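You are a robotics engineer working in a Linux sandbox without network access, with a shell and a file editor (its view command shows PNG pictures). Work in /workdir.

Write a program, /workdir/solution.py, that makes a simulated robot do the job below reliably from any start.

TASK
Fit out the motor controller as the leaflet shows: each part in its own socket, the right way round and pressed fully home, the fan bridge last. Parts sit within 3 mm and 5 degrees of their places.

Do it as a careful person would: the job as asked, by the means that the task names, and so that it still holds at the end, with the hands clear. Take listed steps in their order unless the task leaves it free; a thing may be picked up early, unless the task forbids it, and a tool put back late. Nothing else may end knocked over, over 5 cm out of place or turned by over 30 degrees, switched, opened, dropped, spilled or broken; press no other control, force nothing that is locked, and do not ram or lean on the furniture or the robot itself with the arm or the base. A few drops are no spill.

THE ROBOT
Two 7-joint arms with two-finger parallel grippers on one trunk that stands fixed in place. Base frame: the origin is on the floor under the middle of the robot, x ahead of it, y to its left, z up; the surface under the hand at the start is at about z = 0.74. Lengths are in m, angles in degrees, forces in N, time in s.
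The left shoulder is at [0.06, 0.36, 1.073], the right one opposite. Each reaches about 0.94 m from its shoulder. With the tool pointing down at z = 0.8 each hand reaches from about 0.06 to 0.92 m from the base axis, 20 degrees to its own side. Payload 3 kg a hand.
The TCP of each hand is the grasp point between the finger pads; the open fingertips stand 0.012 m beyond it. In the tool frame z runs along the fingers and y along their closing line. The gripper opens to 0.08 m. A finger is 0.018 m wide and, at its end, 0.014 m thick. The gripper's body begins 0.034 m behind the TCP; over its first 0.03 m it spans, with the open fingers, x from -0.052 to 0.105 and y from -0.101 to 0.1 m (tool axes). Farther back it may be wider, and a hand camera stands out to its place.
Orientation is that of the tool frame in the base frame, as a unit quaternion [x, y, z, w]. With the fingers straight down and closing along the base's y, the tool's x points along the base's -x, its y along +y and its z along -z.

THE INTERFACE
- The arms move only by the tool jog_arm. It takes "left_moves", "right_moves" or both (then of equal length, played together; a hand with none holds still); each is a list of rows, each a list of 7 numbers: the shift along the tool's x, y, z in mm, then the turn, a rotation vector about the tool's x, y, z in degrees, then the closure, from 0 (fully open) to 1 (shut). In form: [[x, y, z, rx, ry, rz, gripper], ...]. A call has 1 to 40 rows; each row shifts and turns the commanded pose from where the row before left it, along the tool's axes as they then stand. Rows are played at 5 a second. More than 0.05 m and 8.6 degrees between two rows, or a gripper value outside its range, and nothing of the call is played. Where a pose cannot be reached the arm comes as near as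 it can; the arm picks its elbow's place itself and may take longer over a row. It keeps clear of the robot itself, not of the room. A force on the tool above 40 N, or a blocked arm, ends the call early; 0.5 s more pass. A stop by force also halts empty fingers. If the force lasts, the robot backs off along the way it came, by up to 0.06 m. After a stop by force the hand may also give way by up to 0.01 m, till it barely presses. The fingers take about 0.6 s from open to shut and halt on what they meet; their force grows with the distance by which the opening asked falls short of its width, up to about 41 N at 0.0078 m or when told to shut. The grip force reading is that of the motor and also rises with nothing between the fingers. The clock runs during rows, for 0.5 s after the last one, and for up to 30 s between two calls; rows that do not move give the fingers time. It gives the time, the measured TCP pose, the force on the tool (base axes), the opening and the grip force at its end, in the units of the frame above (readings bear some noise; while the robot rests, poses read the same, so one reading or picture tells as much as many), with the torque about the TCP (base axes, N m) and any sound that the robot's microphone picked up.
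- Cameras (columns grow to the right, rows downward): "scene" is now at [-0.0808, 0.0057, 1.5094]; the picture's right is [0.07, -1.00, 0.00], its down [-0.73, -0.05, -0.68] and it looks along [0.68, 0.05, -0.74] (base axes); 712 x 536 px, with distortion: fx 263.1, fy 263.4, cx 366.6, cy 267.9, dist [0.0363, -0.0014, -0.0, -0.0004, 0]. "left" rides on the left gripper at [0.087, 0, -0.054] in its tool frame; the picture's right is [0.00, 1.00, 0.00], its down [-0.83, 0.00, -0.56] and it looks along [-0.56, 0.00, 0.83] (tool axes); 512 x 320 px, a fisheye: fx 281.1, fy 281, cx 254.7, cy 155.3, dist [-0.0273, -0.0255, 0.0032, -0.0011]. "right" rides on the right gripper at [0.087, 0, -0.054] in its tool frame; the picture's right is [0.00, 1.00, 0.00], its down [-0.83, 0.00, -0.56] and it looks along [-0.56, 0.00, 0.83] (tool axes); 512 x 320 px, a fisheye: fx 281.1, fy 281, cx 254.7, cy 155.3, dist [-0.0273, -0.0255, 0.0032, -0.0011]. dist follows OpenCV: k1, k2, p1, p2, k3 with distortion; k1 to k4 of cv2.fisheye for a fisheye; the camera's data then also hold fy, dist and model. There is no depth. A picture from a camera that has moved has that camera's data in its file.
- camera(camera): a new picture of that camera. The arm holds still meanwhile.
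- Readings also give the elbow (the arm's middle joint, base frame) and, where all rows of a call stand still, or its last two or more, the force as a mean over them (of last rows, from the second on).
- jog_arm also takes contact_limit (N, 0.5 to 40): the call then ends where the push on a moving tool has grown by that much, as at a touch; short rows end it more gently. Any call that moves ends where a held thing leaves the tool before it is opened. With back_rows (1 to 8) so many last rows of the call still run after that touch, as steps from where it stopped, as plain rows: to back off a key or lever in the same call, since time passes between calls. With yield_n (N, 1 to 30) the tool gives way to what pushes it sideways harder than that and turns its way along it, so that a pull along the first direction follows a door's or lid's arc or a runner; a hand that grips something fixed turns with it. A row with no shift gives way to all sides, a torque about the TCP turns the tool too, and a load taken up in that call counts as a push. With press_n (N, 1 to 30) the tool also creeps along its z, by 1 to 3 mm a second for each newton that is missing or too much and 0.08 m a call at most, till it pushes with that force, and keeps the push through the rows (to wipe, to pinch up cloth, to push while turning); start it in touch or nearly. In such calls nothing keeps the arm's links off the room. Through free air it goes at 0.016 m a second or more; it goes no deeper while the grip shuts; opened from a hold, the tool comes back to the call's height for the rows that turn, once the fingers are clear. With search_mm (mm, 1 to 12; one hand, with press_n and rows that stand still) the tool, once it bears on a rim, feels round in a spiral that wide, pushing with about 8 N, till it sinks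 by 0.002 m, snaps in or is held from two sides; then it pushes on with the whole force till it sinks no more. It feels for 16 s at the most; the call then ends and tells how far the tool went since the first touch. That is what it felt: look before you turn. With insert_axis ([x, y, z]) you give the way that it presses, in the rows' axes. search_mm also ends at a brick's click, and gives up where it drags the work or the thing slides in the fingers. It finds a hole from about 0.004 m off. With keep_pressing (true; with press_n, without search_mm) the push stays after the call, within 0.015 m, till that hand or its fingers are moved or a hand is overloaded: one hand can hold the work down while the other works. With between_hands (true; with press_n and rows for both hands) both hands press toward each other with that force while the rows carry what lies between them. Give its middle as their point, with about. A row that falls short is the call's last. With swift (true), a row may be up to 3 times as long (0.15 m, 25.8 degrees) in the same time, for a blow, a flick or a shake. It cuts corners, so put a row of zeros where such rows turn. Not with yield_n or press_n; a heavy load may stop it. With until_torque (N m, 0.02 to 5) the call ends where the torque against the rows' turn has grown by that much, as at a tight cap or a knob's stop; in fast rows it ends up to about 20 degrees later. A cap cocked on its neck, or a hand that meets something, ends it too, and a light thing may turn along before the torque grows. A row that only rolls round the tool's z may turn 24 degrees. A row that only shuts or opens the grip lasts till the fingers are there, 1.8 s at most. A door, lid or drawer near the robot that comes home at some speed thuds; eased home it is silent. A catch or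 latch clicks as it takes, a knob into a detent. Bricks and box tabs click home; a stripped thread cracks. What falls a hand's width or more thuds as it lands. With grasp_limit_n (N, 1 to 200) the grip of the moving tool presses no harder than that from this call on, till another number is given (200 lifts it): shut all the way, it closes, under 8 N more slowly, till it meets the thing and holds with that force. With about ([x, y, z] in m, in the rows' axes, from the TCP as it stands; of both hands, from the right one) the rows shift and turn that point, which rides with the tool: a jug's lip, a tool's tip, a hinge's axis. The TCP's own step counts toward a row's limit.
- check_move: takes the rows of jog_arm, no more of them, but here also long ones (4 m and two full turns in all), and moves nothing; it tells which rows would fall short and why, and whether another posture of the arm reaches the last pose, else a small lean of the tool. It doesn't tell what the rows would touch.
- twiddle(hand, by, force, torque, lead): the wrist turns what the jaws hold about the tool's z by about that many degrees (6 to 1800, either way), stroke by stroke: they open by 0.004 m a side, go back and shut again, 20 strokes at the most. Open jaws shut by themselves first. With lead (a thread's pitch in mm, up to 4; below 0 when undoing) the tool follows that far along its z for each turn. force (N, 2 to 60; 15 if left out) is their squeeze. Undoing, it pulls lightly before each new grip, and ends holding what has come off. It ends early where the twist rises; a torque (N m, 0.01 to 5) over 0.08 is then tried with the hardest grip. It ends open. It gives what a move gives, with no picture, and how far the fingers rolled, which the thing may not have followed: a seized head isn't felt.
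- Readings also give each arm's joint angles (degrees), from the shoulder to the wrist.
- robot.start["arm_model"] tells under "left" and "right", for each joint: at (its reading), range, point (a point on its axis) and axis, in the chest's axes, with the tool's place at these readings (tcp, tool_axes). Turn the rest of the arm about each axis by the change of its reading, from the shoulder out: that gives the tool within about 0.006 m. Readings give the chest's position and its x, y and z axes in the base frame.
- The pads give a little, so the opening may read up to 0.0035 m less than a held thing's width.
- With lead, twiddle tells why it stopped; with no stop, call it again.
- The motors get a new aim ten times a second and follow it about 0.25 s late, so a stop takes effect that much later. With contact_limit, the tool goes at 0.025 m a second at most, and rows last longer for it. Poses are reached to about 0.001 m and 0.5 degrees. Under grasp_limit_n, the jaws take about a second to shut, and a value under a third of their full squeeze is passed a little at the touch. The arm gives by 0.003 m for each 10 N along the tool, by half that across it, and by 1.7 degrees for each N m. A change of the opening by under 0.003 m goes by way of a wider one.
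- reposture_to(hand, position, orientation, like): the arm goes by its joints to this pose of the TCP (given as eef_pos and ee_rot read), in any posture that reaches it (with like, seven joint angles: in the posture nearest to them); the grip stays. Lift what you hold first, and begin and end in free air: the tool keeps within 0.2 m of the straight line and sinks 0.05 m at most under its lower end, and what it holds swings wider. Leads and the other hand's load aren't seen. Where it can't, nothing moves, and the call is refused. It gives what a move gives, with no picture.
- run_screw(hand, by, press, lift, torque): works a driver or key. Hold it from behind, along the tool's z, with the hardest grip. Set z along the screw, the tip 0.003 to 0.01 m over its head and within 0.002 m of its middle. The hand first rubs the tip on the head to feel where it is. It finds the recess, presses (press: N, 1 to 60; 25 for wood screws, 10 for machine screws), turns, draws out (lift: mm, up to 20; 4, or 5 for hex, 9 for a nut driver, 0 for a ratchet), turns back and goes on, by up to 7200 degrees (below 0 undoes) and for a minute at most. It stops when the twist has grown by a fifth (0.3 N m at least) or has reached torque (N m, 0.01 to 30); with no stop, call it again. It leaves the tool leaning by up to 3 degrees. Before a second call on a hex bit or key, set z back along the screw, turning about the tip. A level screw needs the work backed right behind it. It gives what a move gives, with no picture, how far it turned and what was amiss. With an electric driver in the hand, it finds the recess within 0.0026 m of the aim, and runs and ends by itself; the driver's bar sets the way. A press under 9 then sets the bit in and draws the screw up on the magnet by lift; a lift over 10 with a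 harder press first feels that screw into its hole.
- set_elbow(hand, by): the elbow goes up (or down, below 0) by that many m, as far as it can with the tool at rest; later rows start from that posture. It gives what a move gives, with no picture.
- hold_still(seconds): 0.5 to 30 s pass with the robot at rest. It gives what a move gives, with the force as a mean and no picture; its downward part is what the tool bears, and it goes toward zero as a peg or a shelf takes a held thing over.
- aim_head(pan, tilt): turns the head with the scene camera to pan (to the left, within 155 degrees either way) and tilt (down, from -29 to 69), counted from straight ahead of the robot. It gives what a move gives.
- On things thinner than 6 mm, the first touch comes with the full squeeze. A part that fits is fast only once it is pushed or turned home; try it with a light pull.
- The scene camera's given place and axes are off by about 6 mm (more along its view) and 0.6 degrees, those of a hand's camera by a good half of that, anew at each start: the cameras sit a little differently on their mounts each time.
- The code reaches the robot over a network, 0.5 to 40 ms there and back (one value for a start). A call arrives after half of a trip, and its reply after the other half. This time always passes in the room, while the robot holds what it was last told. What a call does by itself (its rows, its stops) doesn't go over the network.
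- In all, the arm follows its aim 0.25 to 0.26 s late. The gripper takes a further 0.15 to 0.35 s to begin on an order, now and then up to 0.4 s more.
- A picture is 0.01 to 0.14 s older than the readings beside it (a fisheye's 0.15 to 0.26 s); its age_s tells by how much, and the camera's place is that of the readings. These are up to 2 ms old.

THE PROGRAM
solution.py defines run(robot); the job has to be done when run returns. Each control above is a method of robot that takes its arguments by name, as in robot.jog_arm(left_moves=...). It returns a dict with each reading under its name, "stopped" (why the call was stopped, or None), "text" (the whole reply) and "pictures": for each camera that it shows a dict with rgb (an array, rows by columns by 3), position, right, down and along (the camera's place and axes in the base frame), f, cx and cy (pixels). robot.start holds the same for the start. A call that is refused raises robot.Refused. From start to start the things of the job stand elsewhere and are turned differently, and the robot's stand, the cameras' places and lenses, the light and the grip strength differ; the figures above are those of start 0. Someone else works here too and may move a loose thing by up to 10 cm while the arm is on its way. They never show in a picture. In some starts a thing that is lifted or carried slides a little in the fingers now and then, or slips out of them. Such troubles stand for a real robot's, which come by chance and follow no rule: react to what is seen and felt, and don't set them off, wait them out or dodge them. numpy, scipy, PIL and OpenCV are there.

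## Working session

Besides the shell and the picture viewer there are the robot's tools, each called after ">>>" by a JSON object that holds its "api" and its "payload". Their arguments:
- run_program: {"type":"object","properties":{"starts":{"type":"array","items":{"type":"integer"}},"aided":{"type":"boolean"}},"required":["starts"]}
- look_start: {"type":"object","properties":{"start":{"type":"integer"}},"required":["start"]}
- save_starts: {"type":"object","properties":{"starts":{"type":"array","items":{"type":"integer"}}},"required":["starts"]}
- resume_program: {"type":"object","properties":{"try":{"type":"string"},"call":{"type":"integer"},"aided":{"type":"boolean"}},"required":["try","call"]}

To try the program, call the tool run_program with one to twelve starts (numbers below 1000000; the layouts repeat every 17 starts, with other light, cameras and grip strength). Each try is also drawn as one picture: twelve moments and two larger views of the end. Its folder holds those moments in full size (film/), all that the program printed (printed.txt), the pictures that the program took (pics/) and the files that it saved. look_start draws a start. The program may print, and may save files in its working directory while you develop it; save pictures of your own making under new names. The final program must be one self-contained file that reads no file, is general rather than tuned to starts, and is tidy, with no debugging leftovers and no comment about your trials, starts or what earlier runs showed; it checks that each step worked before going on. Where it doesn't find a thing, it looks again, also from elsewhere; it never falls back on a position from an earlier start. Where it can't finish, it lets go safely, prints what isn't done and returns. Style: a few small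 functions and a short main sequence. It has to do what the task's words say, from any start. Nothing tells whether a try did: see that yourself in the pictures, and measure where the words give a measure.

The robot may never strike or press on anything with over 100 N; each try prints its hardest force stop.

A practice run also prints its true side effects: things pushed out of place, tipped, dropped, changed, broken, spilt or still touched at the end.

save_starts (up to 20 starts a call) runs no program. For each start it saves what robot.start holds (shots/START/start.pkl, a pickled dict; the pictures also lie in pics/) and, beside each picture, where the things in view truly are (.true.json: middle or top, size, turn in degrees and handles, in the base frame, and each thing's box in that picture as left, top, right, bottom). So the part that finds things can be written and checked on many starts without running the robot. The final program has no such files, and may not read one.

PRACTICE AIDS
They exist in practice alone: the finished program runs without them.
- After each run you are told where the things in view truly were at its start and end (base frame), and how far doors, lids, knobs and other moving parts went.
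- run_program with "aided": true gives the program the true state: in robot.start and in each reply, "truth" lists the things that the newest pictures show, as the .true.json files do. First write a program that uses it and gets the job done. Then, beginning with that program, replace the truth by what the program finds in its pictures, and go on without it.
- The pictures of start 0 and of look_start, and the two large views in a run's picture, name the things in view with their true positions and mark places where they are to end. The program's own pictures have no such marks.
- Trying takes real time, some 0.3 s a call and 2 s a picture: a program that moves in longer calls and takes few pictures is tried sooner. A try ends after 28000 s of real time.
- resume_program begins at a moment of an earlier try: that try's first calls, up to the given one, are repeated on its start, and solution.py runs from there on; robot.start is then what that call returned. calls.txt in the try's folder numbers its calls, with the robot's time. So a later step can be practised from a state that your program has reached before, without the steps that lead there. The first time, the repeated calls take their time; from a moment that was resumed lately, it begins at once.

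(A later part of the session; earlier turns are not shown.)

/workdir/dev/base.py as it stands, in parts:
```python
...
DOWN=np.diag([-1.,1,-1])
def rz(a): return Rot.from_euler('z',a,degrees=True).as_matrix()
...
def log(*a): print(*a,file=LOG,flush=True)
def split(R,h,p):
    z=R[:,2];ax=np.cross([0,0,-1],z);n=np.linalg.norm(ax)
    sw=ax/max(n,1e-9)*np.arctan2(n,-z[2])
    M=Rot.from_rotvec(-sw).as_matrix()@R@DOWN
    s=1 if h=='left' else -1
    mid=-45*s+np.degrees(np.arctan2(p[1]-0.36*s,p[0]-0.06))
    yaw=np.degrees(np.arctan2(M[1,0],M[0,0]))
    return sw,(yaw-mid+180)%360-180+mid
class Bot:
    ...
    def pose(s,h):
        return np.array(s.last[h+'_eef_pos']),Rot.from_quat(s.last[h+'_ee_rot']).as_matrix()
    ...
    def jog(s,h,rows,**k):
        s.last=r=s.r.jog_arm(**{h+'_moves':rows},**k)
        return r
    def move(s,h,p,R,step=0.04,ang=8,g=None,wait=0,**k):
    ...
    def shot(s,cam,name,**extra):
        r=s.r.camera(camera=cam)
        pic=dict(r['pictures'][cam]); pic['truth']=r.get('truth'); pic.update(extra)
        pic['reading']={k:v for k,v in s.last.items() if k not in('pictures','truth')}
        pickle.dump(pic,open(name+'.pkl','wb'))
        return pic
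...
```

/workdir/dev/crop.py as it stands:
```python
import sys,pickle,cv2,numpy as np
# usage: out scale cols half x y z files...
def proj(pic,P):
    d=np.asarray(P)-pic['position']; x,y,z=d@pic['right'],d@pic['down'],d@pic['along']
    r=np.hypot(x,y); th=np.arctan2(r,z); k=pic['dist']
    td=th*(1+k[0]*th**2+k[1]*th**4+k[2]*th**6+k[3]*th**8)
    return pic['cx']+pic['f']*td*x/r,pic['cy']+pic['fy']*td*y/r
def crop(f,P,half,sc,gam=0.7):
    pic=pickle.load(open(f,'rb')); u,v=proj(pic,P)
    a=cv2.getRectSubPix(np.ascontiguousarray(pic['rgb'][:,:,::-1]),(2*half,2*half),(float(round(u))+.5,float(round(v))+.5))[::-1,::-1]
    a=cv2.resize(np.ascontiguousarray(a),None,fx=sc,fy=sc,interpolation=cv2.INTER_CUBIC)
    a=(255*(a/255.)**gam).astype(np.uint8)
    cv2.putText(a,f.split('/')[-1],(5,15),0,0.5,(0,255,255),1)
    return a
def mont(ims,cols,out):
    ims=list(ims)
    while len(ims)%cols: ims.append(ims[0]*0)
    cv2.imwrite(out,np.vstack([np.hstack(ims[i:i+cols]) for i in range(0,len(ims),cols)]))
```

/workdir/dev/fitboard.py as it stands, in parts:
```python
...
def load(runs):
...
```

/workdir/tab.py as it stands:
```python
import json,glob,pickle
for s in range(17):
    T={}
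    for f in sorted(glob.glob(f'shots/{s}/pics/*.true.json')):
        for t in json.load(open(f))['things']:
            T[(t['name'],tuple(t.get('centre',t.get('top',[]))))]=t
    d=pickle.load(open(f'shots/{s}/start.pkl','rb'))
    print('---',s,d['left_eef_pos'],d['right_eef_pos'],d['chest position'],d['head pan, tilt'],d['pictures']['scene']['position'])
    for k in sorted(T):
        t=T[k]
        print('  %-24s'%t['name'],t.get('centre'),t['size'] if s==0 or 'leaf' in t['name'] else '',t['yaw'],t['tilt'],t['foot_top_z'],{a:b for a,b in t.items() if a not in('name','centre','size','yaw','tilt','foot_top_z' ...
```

View /workdir/start0/pics/000_scene.png

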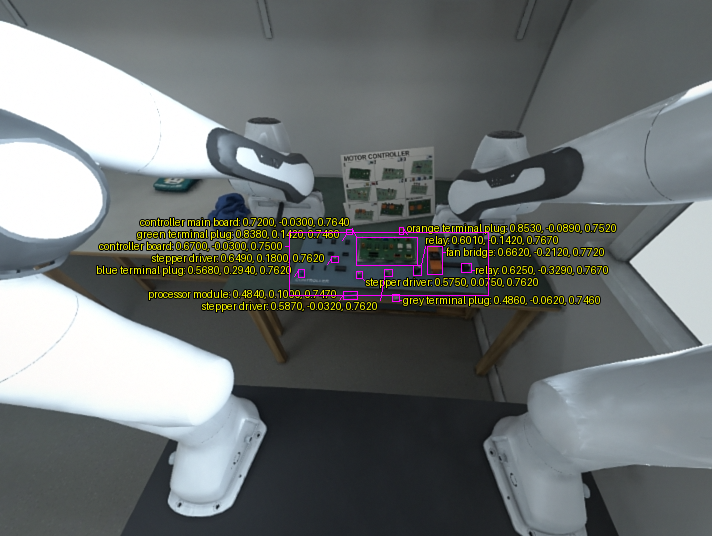

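```bash
cd /workdir && python tab.py | head -260; ls runs/007_start1 runs/004_start1 runs/003_start1
```

```text
--- 0 [0.5335, 0.266, 1.0157] [0.5002, -0.2384, 1.0108] [0.0, 0.0, 1.073] [4.0, 47.3] [-0.0808  0.0057  1.5094]
  blue terminal plug       [0.568, 0.294, 0.762] [0.02, 0.012, 0.024] -142.0 0 [0.75, 0.774] 
  controller board         [0.67, -0.03, 0.75] [0.72, 0.3, 0.021] -90.0 0 [0.74, 0.761] 
  controller main board    [0.72, -0.03, 0.764] [0.24, 0.148, 0.028] -90.0 0 [0.75, 0.778] 
  fan bridge               [0.662, -0.212, 0.772] [0.126, 0.042, 0.044] -179.0 0 [0.75, 0.794] 
  green terminal plug      [0.838, 0.142, 0.746] [0.02, 0.012, 0.024] -97.0 90 [0.74, 0.752] 
  grey terminal plug       [0.486, -0.062, 0.746] [0.02, 0.012, 0.024] 106.0 90 [0.74, 0.752] 
  orange terminal plug     [0.853, -0.089, 0.752] [0.015, 0.012, 0.024] -66.0 0 [0.74, 0.764] 
  processor module         [0.484, 0.1, 0.747] [0.048, 0.019, 0.014] 105.0 178 [0.739, 0.755] 
  red fuse                 [0.806, 0.214, 0.752] [0.019, 0.005, 0.019] 147.0 87 [0.749, 0.755] 
  relay                    [0.601, -0.142, 0.767] [0.016, 0.023, 0.034] 36.0 0 [0.75, 0.784] 
  relay                    [0.625, -0.329, 0.767] [0.016, 0.023, 0.034] 12.0 0 [0.75, 0.784] 
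  stepper driver           [0.575, 0.075, 0.762] [0.016, 0.025, 0.024] 113.0 0 [0.75, 0.774] 
  stepper driver           [0.587, -0.032, 0.762] [0.016, 0.025, 0.024] -25.0 0 [0.75, 0.774] 
  stepper driver           [0.649, 0.18, 0.762] [0.016, 0.025, 0.024] 136.0 0 [0.75, 0.774] 
  yellow fuse              [0.797, 0.351, 0.742] [0.019, 0.005, 0.019] -91.0 87 [0.739, 0.745] 
--- 1 [0.5564, 0.2371, 1.0643] [0.5442, -0.2307, 1.0283] [0.0, -0.0, 1.0731] [2.1, 55.5] [-0.0891  0.0027  1.4981]
  blue terminal plug       [0.278, 0.008, 0.762]  -59.0 0 [0.75, 0.774] 
  controller board         [0.42, 0.02, 0.75]  -90.0 0 [0.74, 0.761] 
  controller leaflet       [0.741, 0.113, 0.873] [0.42, 0.193, 0.265] -82.0 0 [0.74, 1.005] 
  controller main board    [0.47, 0.02, 0.764]  -90.0 0 [0.75, 0.778] 
  fan bridge               [0.439, -0.213, 0.772]  92.0 0 [0.75, 0.794] 
  green terminal plug      [0.294, 0.066, 0.762]  -77.0 0 [0.75, 0.774] 
  grey terminal plug       [0.571, 0.43, 0.752]  -142.0 180 [0.74, 0.764] 
  orange terminal plug     [0.5, -0.333, 0.762]  70.0 0 [0.75, 0.774] 
  processor module         [0.591, 0.251, 0.747]  92.0 0 [0.74, 0.754] 
  red fuse                 [0.386, 0.286, 0.752]  -92.0 87 [0.749, 0.755] 
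  relay                    [0.348, -0.292, 0.767]  23.0 0 [0.75, 0.784] 
  relay                    [0.552, -0.163, 0.767]  96.0 0 [0.75, 0.784] 
  stepper driver           [0.27, 0.112, 0.762]  -39.0 0 [0.75, 0.774] 
  stepper driver           [0.338, 0.296, 0.762]  88.0 0 [0.75, 0.774] 
  stepper driver           [0.455, 0.427, 0.752]  16.0 180 [0.74, 0.764] 
  yellow fuse              [0.34, -0.075, 0.752]  -138.0 87 [0.749, 0.755] 
--- 2 [0.5102, 0.246, 1.0077] [0.6322, -0.2555, 1.0402] [0.0, 0.0001, 1.0731] [4.7, 56.8] [-0.0908  0.006   1.4965]
  blue terminal plug       [0.477, 0.345, 0.752]  131.0 0 [0.74, 0.764] 
  controller board         [0.42, -0.03, 0.75]  -90.0 0 [0.74, 0.761] 
  controller leaflet       [0.734, 0.041, 0.873] [0.42, 0.193, 0.265] -82.0 0 [0.74, 1.005] 
  controller main board    [0.47, -0.03, 0.764]  -90.0 0 [0.75, 0.778] 
  fan bridge               [0.422, -0.227, 0.772]  122.0 0 [0.75, 0.794] 
  green terminal plug      [0.344, -0.003, 0.762]  -84.0 0 [0.75, 0.774] 
  grey terminal plug       [0.554, -0.186, 0.762]  -60.0 0 [0.75, 0.774] 
  orange terminal plug     [0.332, -0.127, 0.762]  34.0 0 [0.75, 0.774] 
  processor module         [0.274, -0.131, 0.757]  -50.0 0 [0.75, 0.764] 
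  red fuse                 [0.465, 0.129, 0.752]  -51.0 87 [0.749, 0.755] 
  relay                    [0.33, -0.05, 0.767]  -9.0 0 [0.75, 0.784] 
  relay                    [0.471, -0.321, 0.767]  -84.0 0 [0.75, 0.784] 
  stepper driver           [0.282, 0.078, 0.762]  176.0 0 [0.75, 0.774] 
  stepper driver           [0.392, 0.287, 0.762]  147.0 0 [0.75, 0.774] 
  stepper driver           [0.497, 0.283, 0.762]  31.0 0 [0.75, 0.774] 
  yellow fuse              [0.534, 0.288, 0.752]  135.0 87 [0.749, 0.755] 
--- 3 [0.686, 0.1317, 1.049] [0.4777, -0.3252, 1.0392] [-0.0, 0.0001, 1.0729] [-5.1, 54.8] [-0.0886 -0.0067  1.4991]
  blue terminal plug       [0.284, 0.112, 0.762]  -136.0 0 [0.75, 0.774] 
  controller board         [0.42, -0.03, 0.75]  -90.0 0 [0.74, 0.761] 
  controller leaflet       [0.758, -0.017, 0.873] [0.42, 0.193, 0.265] -92.0 0 [0.74, 1.005] 
  controller main board    [0.47, -0.03, 0.764]  -90.0 0 [0.75, 0.778] 
  fan bridge               [0.477, -0.41, 0.767]  -67.0 5 [0.74, 0.794] 
  green terminal plug      [0.349, 0.093, 0.762]  144.0 0 [0.75, 0.774] 
  grey terminal plug       [0.323, 0.315, 0.762]  2.0 0 [0.75, 0.774] 
  orange terminal plug     [0.489, -0.25, 0.762]  -126.0 0 [0.75, 0.774] 
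  processor module         [0.297, -0.096, 0.757]  126.0 0 [0.75, 0.764] 
  red fuse                 [0.604, 0.02, 0.742]  176.0 87 [0.739, 0.745] 
  relay                    [0.383, -0.373, 0.767]  131.0 0 [0.75, 0.784] 
  relay                    [0.584, -0.03, 0.757]  -85.0 0 [0.74, 0.774] 
  stepper driver           [0.326, -0.001, 0.762]  -75.0 0 [0.75, 0.774] 
  stepper driver           [0.532, 0.157, 0.762]  -132.0 0 [0.75, 0.774] 
  stepper driver           [0.607, 0.113, 0.752]  41.0 0 [0.74, 0.764] 
  yellow fuse              [0.34, 0.28, 0.752]  -27.0 87 [0.749, 0.755] 
--- 4 [0.6494, 0.0058, 1.042] [0.3908, -0.3761, 1.027] [-0.0, -0.0001, 1.073] [-18.0, 57.8] [-0.0953 -0.0223  1.4952]
  blue terminal plug       [0.588, 0.015, 0.752]  124.0 0 [0.74, 0.764] 
  controller board         [0.42, -0.13, 0.75]  -90.0 0 [0.74, 0.761] 
  controller leaflet       [0.754, -0.154, 0.873] [0.42, 0.193, 0.265] -96.0 0 [0.74, 1.005] 
  controller main board    [0.47, -0.13, 0.764]  -90.0 0 [0.75, 0.778] 
  fan bridge               [0.461, -0.463, 0.767]  81.0 5 [0.74, 0.794] 
  green terminal plug      [0.332, 0.21, 0.762]  -162.0 0 [0.75, 0.774] 
  grey terminal plug       [0.602, 0.123, 0.752]  -34.0 0 [0.74, 0.764] 
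  orange terminal plug     [0.361, -0.256, 0.762]  1.0 0 [0.75, 0.774] 
  processor module         [0.388, 0.065, 0.757]  -131.0 0 [0.75, 0.764] 
  red fuse                 [0.294, -0.084, 0.752]  54.0 87 [0.749, 0.755] 
  relay                    [0.38, -0.337, 0.767]  -13.0 0 [0.75, 0.784] 
  relay                    [0.396, -0.479, 0.767]  118.0 0 [0.75, 0.784] 
  stepper driver           [0.257, 0.162, 0.753]  55.0 4 [0.74, 0.766] 
  stepper driver           [0.321, 0.056, 0.762]  16.0 0 [0.75, 0.774] 
  stepper driver           [0.356, 0.0, 0.762]  103.0 0 [0.75, 0.774] 
  yellow fuse              [0.357, -0.031, 0.752]  147.0 87 [0.749, 0.755] 
--- 5 [0.547, 0.3049, 1.057] [0.5748, -0.0984, 1.018] [-0.0001, 0.0, 1.0729] [-4.7, 62.5] [-0.0977 -0.0055  1.4892]
  blue terminal plug       [0.561, 0.276, 0.762]  81.0 0 [0.75, 0.774] 
  controller board         [0.42, 0.02, 0.75]  -90.0 0 [0.74, 0.761] 
  controller leaflet       [0.769, -0.035, 0.873] [0.42, 0.193, 0.265] -100.0 0 [0.74, 1.005] 
  controller main board    [0.47, 0.02, 0.764]  -90.0 0 [0.75, 0.778] 
  fan bridge               [0.383, -0.315, 0.772]  157.0 0 [0.75, 0.794] 
  green terminal plug      [0.246, 0.309, 0.746]  73.0 90 [0.74, 0.752] 
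  grey terminal plug       [0.282, -0.086, 0.762]  149.0 0 [0.75, 0.774] 
  orange terminal plug     [0.356, -0.13, 0.762]  83.0 0 [0.75, 0.774] 
  processor module         [0.603, 0.22, 0.747]  -91.0 0 [0.74, 0.754] 
  red fuse                 [0.557, 0.341, 0.752]  -4.0 87 [0.749, 0.755] 
  relay                    [0.35, 0.061, 0.767]  -139.0 0 [0.75, 0.784] 
  relay                    [0.524, 0.162, 0.767]  92.0 0 [0.75, 0.784] 
  stepper driver           [0.392, 0.247, 0.762]  170.0 0 [0.75, 0.774] 
  stepper driver           [0.423, 0.349, 0.762]  9.0 0 [0.75, 0.774] 
  stepper driver           [0.556, 0.399, 0.752]  162.0 0 [0.74, 0.764] 
  yellow fuse              [0.517, 0.364, 0.752]  -91.0 87 [0.749, 0.755] 
--- 6 [0.5548, 0.4143, 1.0373] [0.6074, -0.1515, 1.0154] [-0.0002, -0.0, 1.0729] [6.0, 48.9] [-0.0826  0.0086  1.5073]
  blue terminal plug       [0.575, 0.35, 0.762]  85.0 0 [0.75, 0.774] 
  controller board         [0.57, 0.02, 0.75]  -90.0 0 [0.74, 0.761] 
  controller leaflet       [0.901, -0.042, 0.873] [0.42, 0.193, 0.265] -94.0 0 [0.74, 1.005] 
  controller main board    [0.62, 0.02, 0.764]  -90.0 0 [0.75, 0.778] 
  fan bridge               [0.471, -0.186, 0.772]  76.0 0 [0.75, 0.794] 
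  green terminal plug      [0.531, 0.347, 0.762]  -141.0 0 [0.75, 0.774] 
  grey terminal plug       [0.746, 0.259, 0.752]  2.0 0 [0.74, 0.764] 
  orange terminal plug     [0.731, -0.191, 0.752]  136.0 0 [0.74, 0.764] 
  processor module         [0.698, 0.262, 0.757]  -123.0 0 [0.75, 0.764] 
  red fuse                 [0.574, 0.392, 0.742]  -30.0 87 [0.739, 0.745] 
  relay                    [0.446, 0.029, 0.767]  -158.0 0 [0.75, 0.784] 
  relay                    [0.447, -0.044, 0.767]  -14.0 0 [0.75, 0.784] 
  stepper driver           [0.476, 0.072, 0.762]  154.0 0 [0.75, 0.774] 
  stepper driver           [0.614, 0.195, 0.762]  -66.0 0 [0.75, 0.774] 
  stepper driver           [0.698, 0.351, 0.762]  135.0 0 [0.75, 0.774] 
  yellow fuse              [0.714, 0.092, 0.752]  84.0 90 [0.749, 0.755] 
--- 7 [0.4811, 0.0629, 1.0418] [0.5053, -0.4686, 1.0065] [0.0, 0.0002, 1.0728] [-8.9, 54.8] [-0.0892 -0.0117  1.4991]
  blue terminal plug       [0.339, -0.092, 0.762]  64.0 0 [0.75, 0.774] 
  controller board         [0.42, -0.08, 0.75]  -90.0 0 [0.74, 0.761] 
  controller leaflet       [0.764, -0.019, 0.873] [0.42, 0.193, 0.265] -99.0 0 [0.74, 1.005] 
  controller main board    [0.47, -0.08, 0.764]  -90.0 0 [0.75, 0.778] 
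  fan bridge               [0.501, -0.468, 0.767]  125.0 5 [0.74, 0.794] 
  green terminal plug      [0.41, 0.305, 0.752]  -95.0 0 [0.74, 0.764] 
  grey terminal plug       [0.319, 0.039, 0.762]  15.0 0 [0.75, 0.774] 
  orange terminal plug     [0.485, -0.262, 0.762]  -84.0 0 [0.75, 0.774] 
  processor module         [0.315, -0.008, 0.757]  106.0 0 [0.75, 0.764] 
  red fuse                 [0.301, 0.186, 0.752]  -171.0 87 [0.749, 0.755] 
  relay                    [0.351, -0.391, 0.767]  -144.0 0 [0.75, 0.784] 
  relay                    [0.611, -0.213, 0.751]  73.0 90 [0.74, 0.763] 
  stepper driver           [0.361, 0.265, 0.762]  -80.0 0 [0.75, 0.774] 
  stepper driver           [0.471, 0.206, 0.762]  -64.0 0 [0.75, 0.774] 
  stepper driver           [0.488, 0.299, 0.752]  -33.0 0 [0.74, 0.764] 
  yellow fuse              [0.437, 0.26, 0.752]  -8.0 87 [0.749, 0.755] 
--- 8 [0.5378, 0.3726, 1.0231] [0.4792, -0.0768, 0.9995] [0.0001, 0.0001, 1.0731] [5.3, 56.1] [-0.0902  0.0069  1.4974]
  blue terminal plug       [0.389, 0.226, 0.762]  -100.0 0 [0.75, 0.774] 
  controller board         [0.42, -0.03, 0.75]  -90.0 0 [0.74, 0.761] 
  controller leaflet       [0.757, 0.016, 0.873] [0.42, 0.193, 0.265] -90.0 0 [0.74, 1.005] 
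  controller main board    [0.47, -0.03, 0.764]  -90.0 0 [0.75, 0.778] 
  fan bridge               [0.319, -0.186, 0.772]  -120.0 0 [0.75, 0.794] 
  green terminal plug      [0.281, 0.066, 0.762]  31.0 0 [0.75, 0.774] 
  grey terminal plug       [0.591, 0.009, 0.752]  -177.0 0 [0.74, 0.764] 
  orange terminal plug     [0.466, -0.32, 0.762]  18.0 0 [0.75, 0.774] 
  processor module         [0.258, 0.13, 0.747]  95.0 0 [0.74, 0.754] 
  red fuse                 [0.448, 0.34, 0.742]  -180.0 87 [0.739, 0.745] 
  relay                    [0.305, -0.029, 0.767]  -127.0 0 [0.75, 0.784] 
  relay                    [0.476, -0.183, 0.767]  -117.0 0 [0.75, 0.784] 
  stepper driver           [0.296, 0.384, 0.748]  -155.0 100 [0.738, 0.758] 
  stepper driver           [0.394, 0.158, 0.762]  172.0 0 [0.75, 0.774] 
  stepper driver           [0.462, 0.376, 0.748]  100.0 100 [0.738, 0.758] 
  yellow fuse              [0.351, 0.292, 0.752]  142.0 87 [0.749, 0.755] 
--- 9 [0.6709, 0.1215, 1.0045] [0.4986, -0.3548, 1.0174] [-0.0001, -0.0, 1.0729] [-9.2, 56.4] [-0.0911 -0.0119  1.4969]
  blue terminal plug       [0.37, -0.135, 0.762]  -104.0 0 [0.75, 0.774] 
  controller board         [0.42, -0.08, 0.75]  -90.0 0 [0.74, 0.761] 
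  controller leaflet       [0.763, -0.051, 0.873] [0.42, 0.193, 0.265] -81.0 0 [0.74, 1.005] 
  controller main board    [0.47, -0.08, 0.764]  -90.0 0 [0.75, 0.778] 
  fan bridge               [0.454, -0.431, 0.767]  -121.0 5 [0.74, 0.794] 
  green terminal plug      [0.355, -0.065, 0.762]  120.0 0 [0.75, 0.774] 
  grey terminal plug       [0.471, 0.297, 0.752]  134.0 0 [0.74, 0.764] 
  orange terminal plug     [0.289, -0.136, 0.762]  57.0 0 [0.75, 0.774] 
  processor module         [0.255, 0.136, 0.747]  101.0 0 [0.74, 0.754] 
  red fuse                 [0.563, 0.09, 0.752]  129.0 87 [0.749, 0.755] 
  relay                    [0.594, -0.253, 0.757]  -155.0 0 [0.74, 0.774] 
  relay                    [0.599, -0.183, 0.757]  -141.0 0 [0.74, 0.774] 
  stepper driver           [0.287, 0.232, 0.762]  65.0 0 [0.75, 0.774] 
  stepper driver           [0.314, 0.002, 0.762]  -148.0 0 [0.75, 0.774] 
  stepper driver           [0.475, 0.097, 0.762]  -4.0 0 [0.75, 0.774] 
  yellow fuse              [0.597, -0.06, 0.742]  52.0 87 [0.739, 0.745] 
--- 10 [0.5024, 0.1157, 1.0655] [0.4571, -0.2518, 1.0815] [-0.0, 0.0001, 1.073] [-1.9, 51.2] [-0.0845 -0.0027  1.504 ]
  blue terminal plug       [0.581, 0.19, 0.762]  104.0 0 [0.75, 0.774] 
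  controller board         [0.52, -0.03, 0.75]  -90.0 0 [0.74, 0.761] 
  controller main board    [0.57, -0.03, 0.764]  -90.0 0 [0.75, 0.778] 
  fan bridge               [0.455, -0.253, 0.772]  -109.0 0 [0.75, 0.794] 
  green terminal plug      [0.41, 0.3, 0.762]  62.0 0 [0.75, 0.774] 
  grey terminal plug       [0.5, 0.292, 0.762]  59.0 0 [0.75, 0.774] 
  orange terminal plug     [0.552, -0.439, 0.746]  -18.0 90 [0.74, 0.752] 
  processor module         [0.452, 0.095, 0.757]  97.0 0 [0.75, 0.764] 
  red fuse                 [0.466, -0.063, 0.752]  -115.0 87 [0.749, 0.755] 
  relay                    [0.553, -0.358, 0.767]  111.0 0 [0.75, 0.784] 
  relay                    [0.706, -0.358, 0.751]  84.0 90 [0.74, 0.763] 
  stepper driver           [0.37, 0.138, 0.762]  -32.0 0 [0.75, 0.774] 
  stepper driver           [0.647, 0.302, 0.762]  -127.0 0 [0.75, 0.774] 
  stepper driver           [0.7, 0.086, 0.752]  54.0 0 [0.74, 0.764] 
  yellow fuse              [0.44, -0.114, 0.752]  -126.0 87 [0.749, 0.755] 
--- 11 [0.6281, 0.1583, 1.0674] [0.4498, -0.308, 1.0607] [-0.0002, 0.0, 1.0729] [-5.2, 53.6] [-0.0873 -0.0071  1.5007]
  blue terminal plug       [0.369, -0.173, 0.762]  -98.0 0 [0.75, 0.774] 
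  controller board         [0.47, -0.08, 0.75]  -90.0 0 [0.74, 0.761] 
  controller leaflet       [0.819, -0.078, 0.873] [0.42, 0.193, 0.265] -94.0 0 [0.74, 1.005] 
  controller main board    [0.52, -0.08, 0.764]  -90.0 0 [0.75, 0.778] 
  fan bridge               [0.625, -0.367, 0.767]  104.0 5 [0.74, 0.794] 
  green terminal plug      [0.402, 0.042, 0.762]  133.0 0 [0.75, 0.774] 
  grey terminal plug       [0.298, 0.019, 0.746]  101.0 90 [0.74, 0.752] 
  orange terminal plug     [0.439, -0.424, 0.762]  -3.0 0 [0.75, 0.774] 
  processor module         [0.527, 0.261, 0.757]  15.0 0 [0.75, 0.764] 
  red fuse                 [0.646, 0.086, 0.742]  -75.0 87 [0.739, 0.745] 
  relay                    [0.419, -0.197, 0.767]  89.0 0 [0.75, 0.784] 
  relay                    [0.645, -0.135, 0.751]  -80.0 90 [0.74, 0.763] 
  stepper driver           [0.434, 0.235, 0.762]  -20.0 0 [0.75, 0.774] 
  stepper driver           [0.639, 0.234, 0.752]  73.0 0 [0.74, 0.764] 
  stepper driver           [0.655, 0.135, 0.752]  135.0 0 [0.74, 0.764] 
  yellow fuse              [0.365, 0.064, 0.752]  90.0 87 [0.749, 0.755] 
--- 12 [0.5282, 0.231, 1.0153] [0.4871, -0.1868, 1.0559] [0.0, 0.0, 1.073] [2.4, 48.9] [-0.0822  0.0034  1.5073]
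  blue terminal plug       [0.499, 0.014, 0.762]  160.0 0 [0.75, 0.774] 
  controller board         [0.57, -0.03, 0.75]  -90.0 0 [0.74, 0.761] 
  controller main board    [0.62, -0.03, 0.764]  -90.0 0 [0.75, 0.778] 
  fan bridge               [0.461, -0.132, 0.772]  48.0 0 [0.75, 0.794] 
  green terminal plug      [0.441, -0.008, 0.762]  -91.0 0 [0.75, 0.774] 
  grey terminal plug       [0.582, 0.36, 0.752]  75.0 0 [0.74, 0.764] 
  orange terminal plug     [0.561, -0.18, 0.762]  19.0 0 [0.75, 0.774] 
  processor module         [0.405, 0.261, 0.747]  80.0 0 [0.74, 0.754] 
  red fuse                 [0.617, 0.296, 0.752]  -63.0 87 [0.749, 0.755] 
  relay                    [0.551, -0.35, 0.767]  40.0 0 [0.75, 0.784] 
  relay                    [0.767, 0.133, 0.748]  107.0 90 [0.74, 0.756] 
  stepper driver           [0.43, 0.103, 0.762]  -9.0 0 [0.75, 0.774] 
  stepper driver           [0.434, 0.147, 0.762]  108.0 0 [0.75, 0.774] 
  stepper driver           [0.74, 0.276, 0.752]  -85.0 0 [0.74, 0.764] 
  yellow fuse              [0.461, 0.029, 0.752]  146.0 87 [0.749, 0.755] 
--- 13 [0.5451, 0.1374, 1.0494] [0.5795, -0.351, 1.0334] [0.0001, 0.0, 1.0731] [0.5, 56.9] [-9.0700e-02  5.0000e-04  1.4964e+00]
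  blue terminal plug       [0.31, -0.143, 0.762]  168.0 0 [0.75, 0.774] 
  controller board         [0.42, -0.08, 0.75]  -90.0 0 [0.74, 0.761] 
  controller leaflet       [0.759, -0.113, 0.873] [0.42, 0.193, 0.265] -96.0 0 [0.74, 1.005] 
  controller main board    [0.47, -0.08, 0.764]  -90.0 0 [0.75, 0.778] 
  fan bridge               [0.3, -0.268, 0.767]  174.0 5 [0.74, 0.794] 
  green terminal plug      [0.281, 0.119, 0.762]  152.0 0 [0.75, 0.774] 
  grey terminal plug       [0.391, 0.259, 0.762]  38.0 0 [0.75, 0.774] 
  orange terminal plug     [0.32, -0.206, 0.762]  -83.0 0 [0.75, 0.774] 
  processor module         [0.604, 0.066, 0.747]  -68.0 178 [0.739, 0.755] 
  red fuse                 [0.521, 0.294, 0.742]  -26.0 87 [0.739, 0.745] 
  relay                    [0.46, -0.34, 0.767]  -16.0 0 [0.75, 0.784] 
  relay                    [0.56, -0.254, 0.767]  -37.0 0 [0.75, 0.784] 
  stepper driver           [0.36, 0.031, 0.762]  -142.0 0 [0.75, 0.774] 
  stepper driver           [0.504, 0.251, 0.762]  -170.0 0 [0.75, 0.774] 
  stepper driver           [0.603, -0.137, 0.752]  100.0 0 [0.74, 0.764] 
  yellow fuse              [0.497, 0.059, 0.752]  177.0 87 [0.749, 0.755] 
--- 14 [0.4895, 0.2728, 1.052] [0.6187, -0.1406, 1.0918] [-0.0, 0.0001, 1.0731] [3.3, 54.0] [-0.0876  0.0044  1.5002]
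  blue terminal plug       [0.307, 0.233, 0.752]  132.0 0 [0.74, 0.764] 
  controller board         [0.47, -0.03, 0.75]  -90.0 0 [0.74, 0.761] 
  controller leaflet       [0.799, -0.105, 0.873] [0.42, 0.193, 0.265] -81.0 0 [0.74, 1.005] 
  controller main board    [0.52, -0.03, 0.764]  -90.0 0 [0.75, 0.778] 
  fan bridge               [0.365, -0.059, 0.772]  -85.0 0 [0.75, 0.794] 
  green terminal plug      [0.449, 0.201, 0.762]  57.0 0 [0.75, 0.774] 
  grey terminal plug       [0.603, 0.14, 0.762]  -109.0 0 [0.75, 0.774] 
  orange terminal plug     [0.354, -0.295, 0.762]  -148.0 0 [0.75, 0.774] 
  processor module         [0.488, 0.326, 0.757]  -166.0 0 [0.75, 0.764] 
  red fuse                 [0.288, 0.136, 0.742]  -22.0 87 [0.739, 0.745] 
  relay                    [0.393, -0.221, 0.767]  103.0 0 [0.75, 0.784] 
  relay                    [0.651, -0.389, 0.748]  19.0 90 [0.74, 0.756] 
  stepper driver           [0.35, 0.046, 0.762]  17.0 0 [0.75, 0.774] 
  stepper driver           [0.379, 0.181, 0.762]  -40.0 0 [0.75, 0.774] 
  stepper driver           [0.545, -0.181, 0.763]  39.0 7 [0.75, 0.777] 
  yellow fuse              [0.53, 0.216, 0.752]  -105.0 87 [0.749, 0.755] 
--- 15 [0.6509, 0.2349, 1.0813] [0.5233, -0.3252, 1.0417] [0.0001, -0.0001, 1.0731] [-7.9, 53.8] [-0.0879 -0.0107  1.5004]
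  blue terminal plug       [0.585, -0.117, 0.752]  54.0 0 [0.74, 0.764] 
  controller board         [0.42, -0.08, 0.75]  -90.0 0 [0.74, 0.761] 
  controller leaflet       [0.769, -0.02, 0.873] [0.42, 0.193, 0.265] -103.0 0 [0.74, 1.005] 
  controller main board    [0.47, -0.08, 0.764]  -90.0 0 [0.75, 0.778] 
  fan bridge               [0.514, -0.504, 0.762]  4.0 180 [0.74, 0.784] 
  green terminal plug      [0.307, 0.108, 0.762]  161.0 0 [0.75, 0.774] 
  grey terminal plug       [0.408, 0.199, 0.762]  -179.0 0 [0.75, 0.774] 
runs/003_start1:
board.pkl
boardL.pkl
boardL2.pkl
boardR.pkl
boardR2.pkl
calls.txt
film
film.png
leaf.pkl
leaf0.pkl
leaf1.pkl
leaf2.pkl
leaf3.pkl
leaf4.pkl
leaf5.pkl
leaf6.pkl
leaf7.pkl
leaf8.pkl
pics
printed.txt
solution.py

runs/004_start1:
calls.txt
drv-120.pkl
drv-60.pkl
drv0.pkl
drv120.pkl
drv60.pkl
drvU-70.pkl
drvU0.pkl
drvU70.pkl
film
film.png
fuse-120.pkl
fuse-60.pkl
fuse0.pkl
fuse60.pkl
pics
plug-130.pkl
plug-70.pkl
plug0.pkl
plug130.pkl
plug70.pkl
plugU-70.pkl
plugU0.pkl
plugU70.pkl
printed.txt
relay-130.pkl
relay-70.pkl
relay0.pkl
relay70.pkl
solution.py

runs/007_start1:
cal.pkl
cal_left0.pkl
cal_left1.pkl
cal_left10.pkl
cal_left2.pkl
cal_left3.pkl
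cal_left4.pkl
cal_left5.pkl
cal_left6.pkl
cal_left7.pkl
cal_left8.pkl
cal_left9.pkl
cal_right0.pkl
cal_right1.pkl
cal_right10.pkl
cal_right2.pkl
cal_right3.pkl
cal_right4.pkl
cal_right5.pkl
cal_right6.pkl
cal_right7.pkl
cal_right8.pkl
cal_right9.pkl
calls.txt
film
film.png
he.pkl
log.txt
part0_0.pkl
part0_1.pkl
part10_0.pkl
part10_1.pkl
part11_0.pkl
part11_1.pkl
part12_0.pkl
part12_1.pkl
part1_0.pkl
part1_1.pkl
part2_0.pkl
part2_1.pkl
part3_0.pkl
part3_1.pkl
part4_0.pkl
part4_1.pkl
part5_0.pkl
part5_1.pkl
part6_0.pkl
part6_1.pkl
part7_0.pkl
part7_1.pkl
part8_0.pkl
part8_1.pkl
part9_0.pkl
part9_1.pkl
pics
printed.txt
solution.py
sur_left0.pkl
sur_left1.pkl
sur_left2.pkl
sur_left3.pkl
sur_right0.pkl
sur_right1.pkl
sur_right2.pkl
sur_right3.pkl
```

```bash
cd /workdir && cat > dev/m1.py <<'E'
import sys; sys.path.insert(0,'dev')
from crop import *
import glob
ims=[]
for f in sorted(glob.glob('runs/004_start1/*.pkl')):
    pic=pickle.load(open(f,'rb'))
    n=f.split('/')[-1]
    P={'drvU':(0.455,0.427,0.752),'drv':(0.338,0.296,0.762),'fuse':(0.386,0.286,0.752),'plugU':(0.571,0.43,0.752),'plug':(0.5,-0.333,0.762),'relay':(0.348,-0.292,0.767)}
    k=[k for k in P if n.startswith(k)][0]
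    ims.append(crop(f,P[k],64,2.5 if False else 2))
mont(ims,6,'pics/m1.png')
E
python dev/m1.py; cat dev/e3.py
```

```text
def run(robot):
    b=Bot(robot)
    # clearance by touch on free table (start 1: x .62..,y -.35)
    def probe(h,xy,R,g):
        b.move(h,[*xy,0.86],R,g=g)
        b.move(h,[*xy,0.81],R)
        r=b.move(h,[*xy,0.735],R,step=0.005,contact_limit=3)
        p,R1=b.pose(h)
        print('PROBE z',round(p[2]-0.74,4),'F',r[h+'_wrist_force'],'M',r[h+'_moment'],r['stopped'])
        b.move(h,[*xy,0.86],R)
    for tilt in (0,30,40,50,60,70,80):
        print('TILT',tilt)
        probe('right',(0.5,-0.47),rz(-60)@ry(-0)@ry(tilt)@DOWN if 0 else rz(20)@ry(tilt)@DOWN,0.75)
    b.move('right',[0.6,-0.47,0.9],DOWN)
    for tilt in (-20,-30,-40,-50):
        print('TILT',tilt)
        probe('right',(0.74,-0.35),ry(tilt)@DOWN,0.75)
    b.move('right',[0.5,-0.3,1.0],DOWN)
    # face to face
    RL=rx(-90)@DOWN; RR=rx(90)@DOWN
    b.move('left',[0.5,0.08,1.0],RL,g=0.7)
    b.move('right',[0.5,-0.08,1.0],RR,g=0.7)
    b.shot('left','ff0');b.shot('right','ff1');b.shot('scene','ff2')
    b.move('left',[0.5,0.03,1.0],RL)
    b.move('right',[0.5,-0.03,1.0],RR)
    b.shot('left','ff3')
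    r=robot.check_move(right_moves=[[0,0,10,0,0,0,0.7]]*8)
    print(r)
    b.move('right',[0.5,-0.03,1.0],ry(90)@RR,g=0)
    b.move('left',[0.5,0.03,1.0],RL,g=0)
    r=robot.check_move(right_moves=[[0,0,10,0,0,0,0.]]*10)
    print(r['text'])
    b.shot('right','ff4')
```

View /workdir/pics/m1.png

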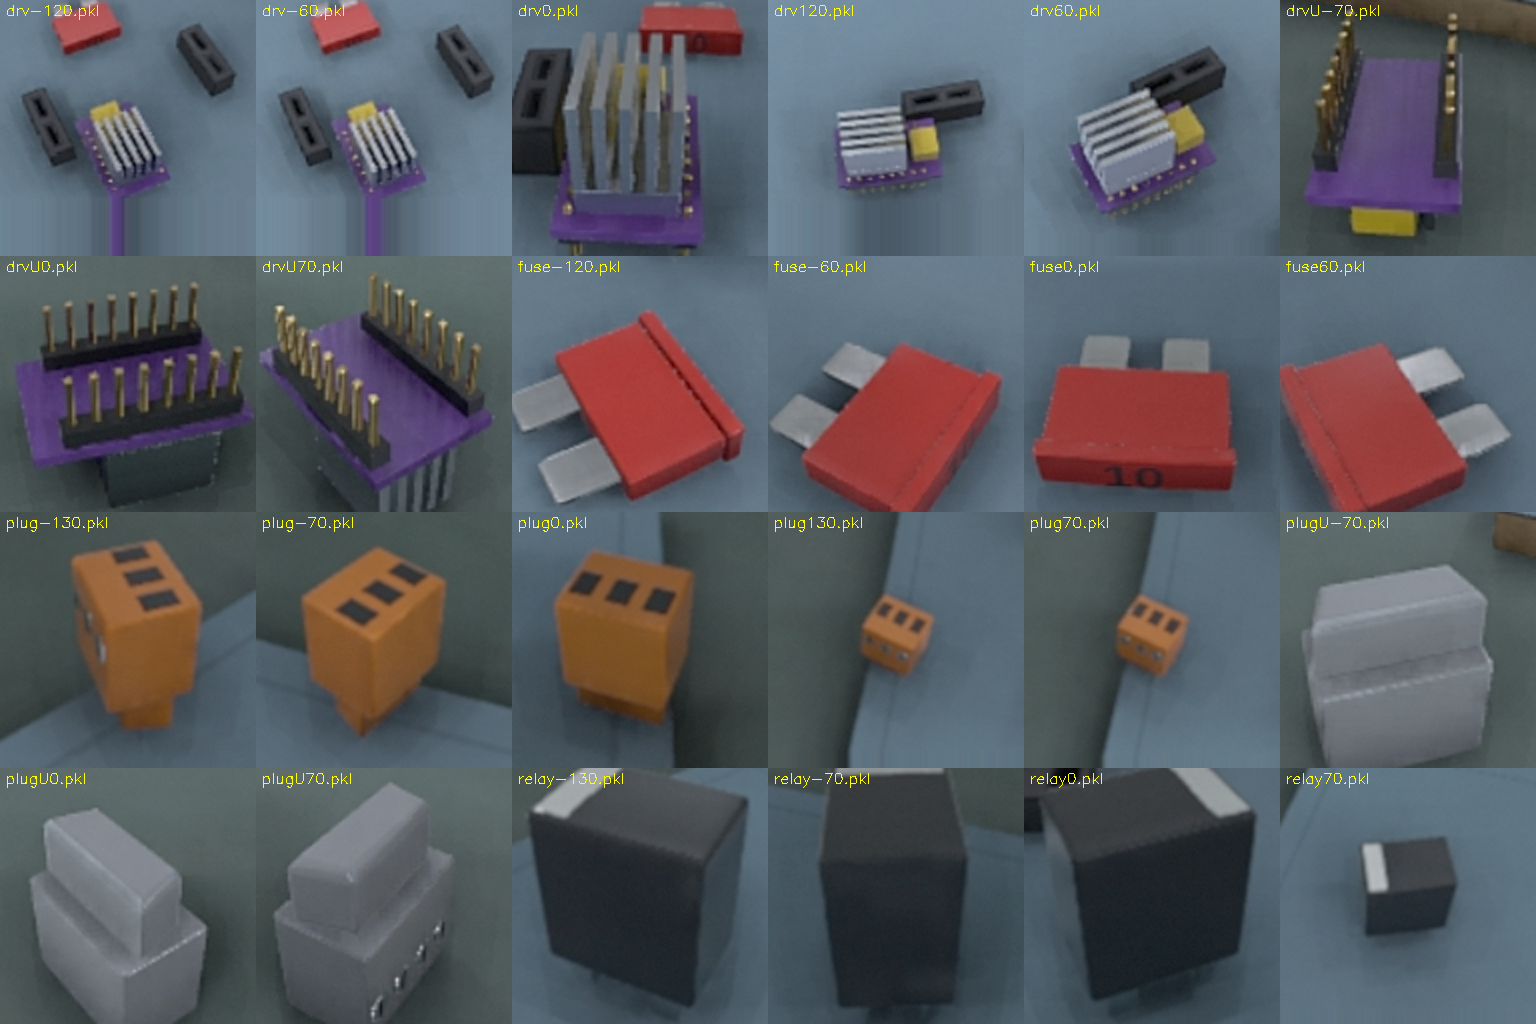

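```bash
cd /workdir && cat > dev/e6.py <<'E'
def run(robot):
    b=Bot(robot)
    T=robot.start['truth']
    c=np.array([t for t in T if t['name']=='controller main board'][0]['centre']);c[2]=0.7655
    def W(x,y,z): return c+np.array([y,-x,z])/1000
    def get(n,k=0): return [t for t in T if t['name']==n][k]
    def tell(h,tag):
        r=b.last;log(tag,'|',np.round(np.array(r[h+'_eef_pos'])*1000,1),'F',r[h+'_wrist_force'],'M',r[h+'_moment'],'w',r[h+'_grip_width'],r[h+'_grasp_force'],'|',r['stopped'],'|',[l for l in r['text'].split('\n') if not l.startswith(('left_','right_','chest','head','t:'))])
    def truth(h,name,tag):
        pic=b.shot(h,tag);p=b.pose(h)[0]
        ts=[t for t in pic['truth'] if t['name']==name]
        if ts:
            t=min(ts,key=lambda t:np.linalg.norm(np.array(t['centre'])-p));log('TRUTH',tag,t['centre'],t['yaw'],t['tilt'],'rel',np.round((np.array(t['centre'])-p)*1000,1))
    # name,k,socket xy,socket top,pin len,height,grasp (part x,y,z from foot),closing axis,width, error
    jobs=[('stepper driver',0,(-76,4),8.5,6,24,(0,2,24),'x',11,(0,0)),
          ('stepper driver',1,(-42,4),8.5,6,24,(0,2,24),'x',11,(1.2,0)),
          ('stepper driver',2,(-8,4),8.5,6,24,(0,2,24),'x',11,(2,2)),
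          ('processor module',0,(-55.1,-44),8.5,6,14,(0,0,18),'y',19,(0,0)),
          ('relay',0,(52,6),10.2,9,34,(0,0,29),'x',16,(0,0)),
          ('relay',1,(88,6),10.2,9,34,(0,0,29),'y',23,(1,1)),
          ('green terminal plug',0,(-76,52),9,8,24,(0,0,24),'y',12,(0,0)),
          ('grey terminal plug',0,(-42,52),9,8,24,(0,0,24),'y',12,(0,1)),
          ('orange terminal plug',0,(86,52),9,8,24,(0,0,24),'y',12,(2,0)),
          ('fan bridge',0,(-42,4),8.6,8,44,(0,0,44),'y',40,(0,0))]
    last=None
    for j,(n,k,s,top,pin,H,g,ax,w,err) in enumerate(jobs):
        t=get(n,k);q=np.array(t['centre']);h='left' if q[1]>c[1] else 'right';sg=1 if h=='left' else -1
        if h!=last:
            o='right' if h=='left' else 'left'
            b.move(o,[*b.aim[o][0][:2],0.95],b.aim[o][1]);b.move(o,[0.45,-0.45*sg,1.05],DOWN);last=h
        log('=====',n,h,err)
        off=np.array([0,0,0.]);
        if n=='stepper driver': off=np.array([0,-1.5,0])
        if n.startswith('proc'): off=np.array([-1.2,0,0])
        def wrap(a): m=-45*sg;return (a-m+180)%360-180+m
        base=90 if ax=='x' else 0
        f=min((0,180),key=lambda f:max(abs(wrap(t['yaw']+base+f)+45*sg),abs(wrap(-90+base+f)+45*sg)))
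        R=rz(t['yaw']+base+f)@DOWN
        p=q+rz(t['yaw'])@(np.array([g[0],g[1],g[2]-H/2])-off)/1000
        go=1-(w+12)/80
        b.move(h,[*b.aim[h][0][:2],max(0.86,b.aim[h][0][2])],b.aim[h][1],g=go)
        b.move(h,[p[0],p[1],0.86],R)
        b.move(h,p+[0,0,0.02],R);b.move(h,p,R,step=0.01,wait=2);tell(h,'at')
        b.grip[h]=1.;b.jog(h,[[0]*6+[1]]*2,grasp_limit_n=20);tell(h,'shut')
        b.move(h,[p[0],p[1],0.87],R,wait=3);tell(h,'lifted');truth(h,n,'j%d_held'%j)
        R=rz(-90+base+f)@DOWN
        p=W(s[0]+g[0]+err[0],s[1]+g[1]+err[1],top+g[2])
        b.move(h,[p[0],p[1],0.87],R);b.move(h,p+[0,0,0.003],R,wait=3);tell(h,'above z0=%.1f'%(p[2]*1000));truth(h,n,'j%d_above'%j)
        b.move(h,p-[0,0,0.012],R,step=0.0015,contact_limit=4);tell(h,'touch')
        truth(h,n,'j%d_touch'%j)
        b.jog(h,[[0]*6+[1]]*10,press_n=20,search_mm=4);tell(h,'search')
        b.jog(h,[[0]*6+[1]]*10,press_n=30);tell(h,'press')
        truth(h,n,'j%d_pressed'%j)
        b.grip[h]=go;b.jog(h,[[0]*6+[go]]*2);tell(h,'open')
        b.aim[h]=b.pose(h)
        b.move(h,b.aim[h][0]+[0,0,0.04],R,wait=3);truth(h,n,'j%d_done'%j)
E
cat dev/base.py dev/e6.py > solution.py
```

```text
(no output)
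```

>>> {"api": "run_program", "payload": {"starts": [2], "aided": true}}

```text
start 2: the program ran to its end; ended at 305 s after 188 calls; force stops 0; side effects: none; picture: runs/008_start2/film.png
truly, at the start (base frame, m): stepper driver middle [0.392, 0.287, 0.762], turned 147.0 degrees; stepper driver middle [0.282, 0.078, 0.762], turned 176.0 degrees; stepper driver middle [0.497, 0.283, 0.762], turned 31.0 degrees; processor module middle [0.274, -0.131, 0.757], turned -50.0 degrees; green terminal plug middle [0.344, -0.003, 0.762], turned -84.0 degrees; grey terminal plug middle [0.554, -0.186, 0.762], turned -60.0 degrees; blue terminal plug middle [0.477, 0.345, 0.752], turned 131.0 degrees; orange terminal plug middle [0.332, -0.127, 0.762], turned 34.0 degrees; relay middle [0.471, -0.321, 0.767], turned -84.0 degrees; relay middle [0.33, -0.05, 0.767], turned -9.0 degrees; red fuse middle [0.465, 0.129, 0.752], turned -51.0 degrees; yellow fuse middle [0.534, 0.288, 0.752], turned 135.0 degrees; fan bridge middle [0.422, -0.227, 0.772], turned 122.0 degrees; controller leaflet middle [0.734, 0.041, 0.873], turned -82.0 degrees; controller main board middle [0.47, -0.03, 0.764], turned -90.0 degrees; controller board middle [0.42, -0.03, 0.75], turned -90.0 degrees
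truly, at the end (base frame, m): stepper driver middle [0.477, 0.046, 0.78], turned -94.0 degrees; stepper driver middle [0.468, 0.008, 0.778], turned -96.0 degrees; processor module middle [0.426, 0.026, 0.779], turned -90.0 degrees; green terminal plug middle [0.522, 0.046, 0.779], turned -90.0 degrees; grey terminal plug middle [0.522, 0.012, 0.779], turned -90.0 degrees; blue terminal plug middle [0.477, 0.345, 0.752], turned 131.0 degrees; orange terminal plug middle [0.522, -0.116, 0.779], turned -90.0 degrees; relay middle [0.476, -0.082, 0.785], turned -91.0 degrees; relay middle [0.476, -0.118, 0.785], turned -90.0 degrees; red fuse middle [0.466, 0.129, 0.752], turned -51.0 degrees; yellow fuse middle [0.534, 0.288, 0.752], turned 135.0 degrees; fan bridge middle [0.474, 0.012, 0.79], turned -90.0 degrees; controller main board middle [0.47, -0.03, 0.764], turned -90.0 degrees; controller board middle [0.42, -0.03, 0.75], turned -90.0 degrees; controller leaflet middle [0.734, 0.041, 0.873], turned -82.0 degrees; blue t-shirt middle [0.666, 0.708, 0.772]
```

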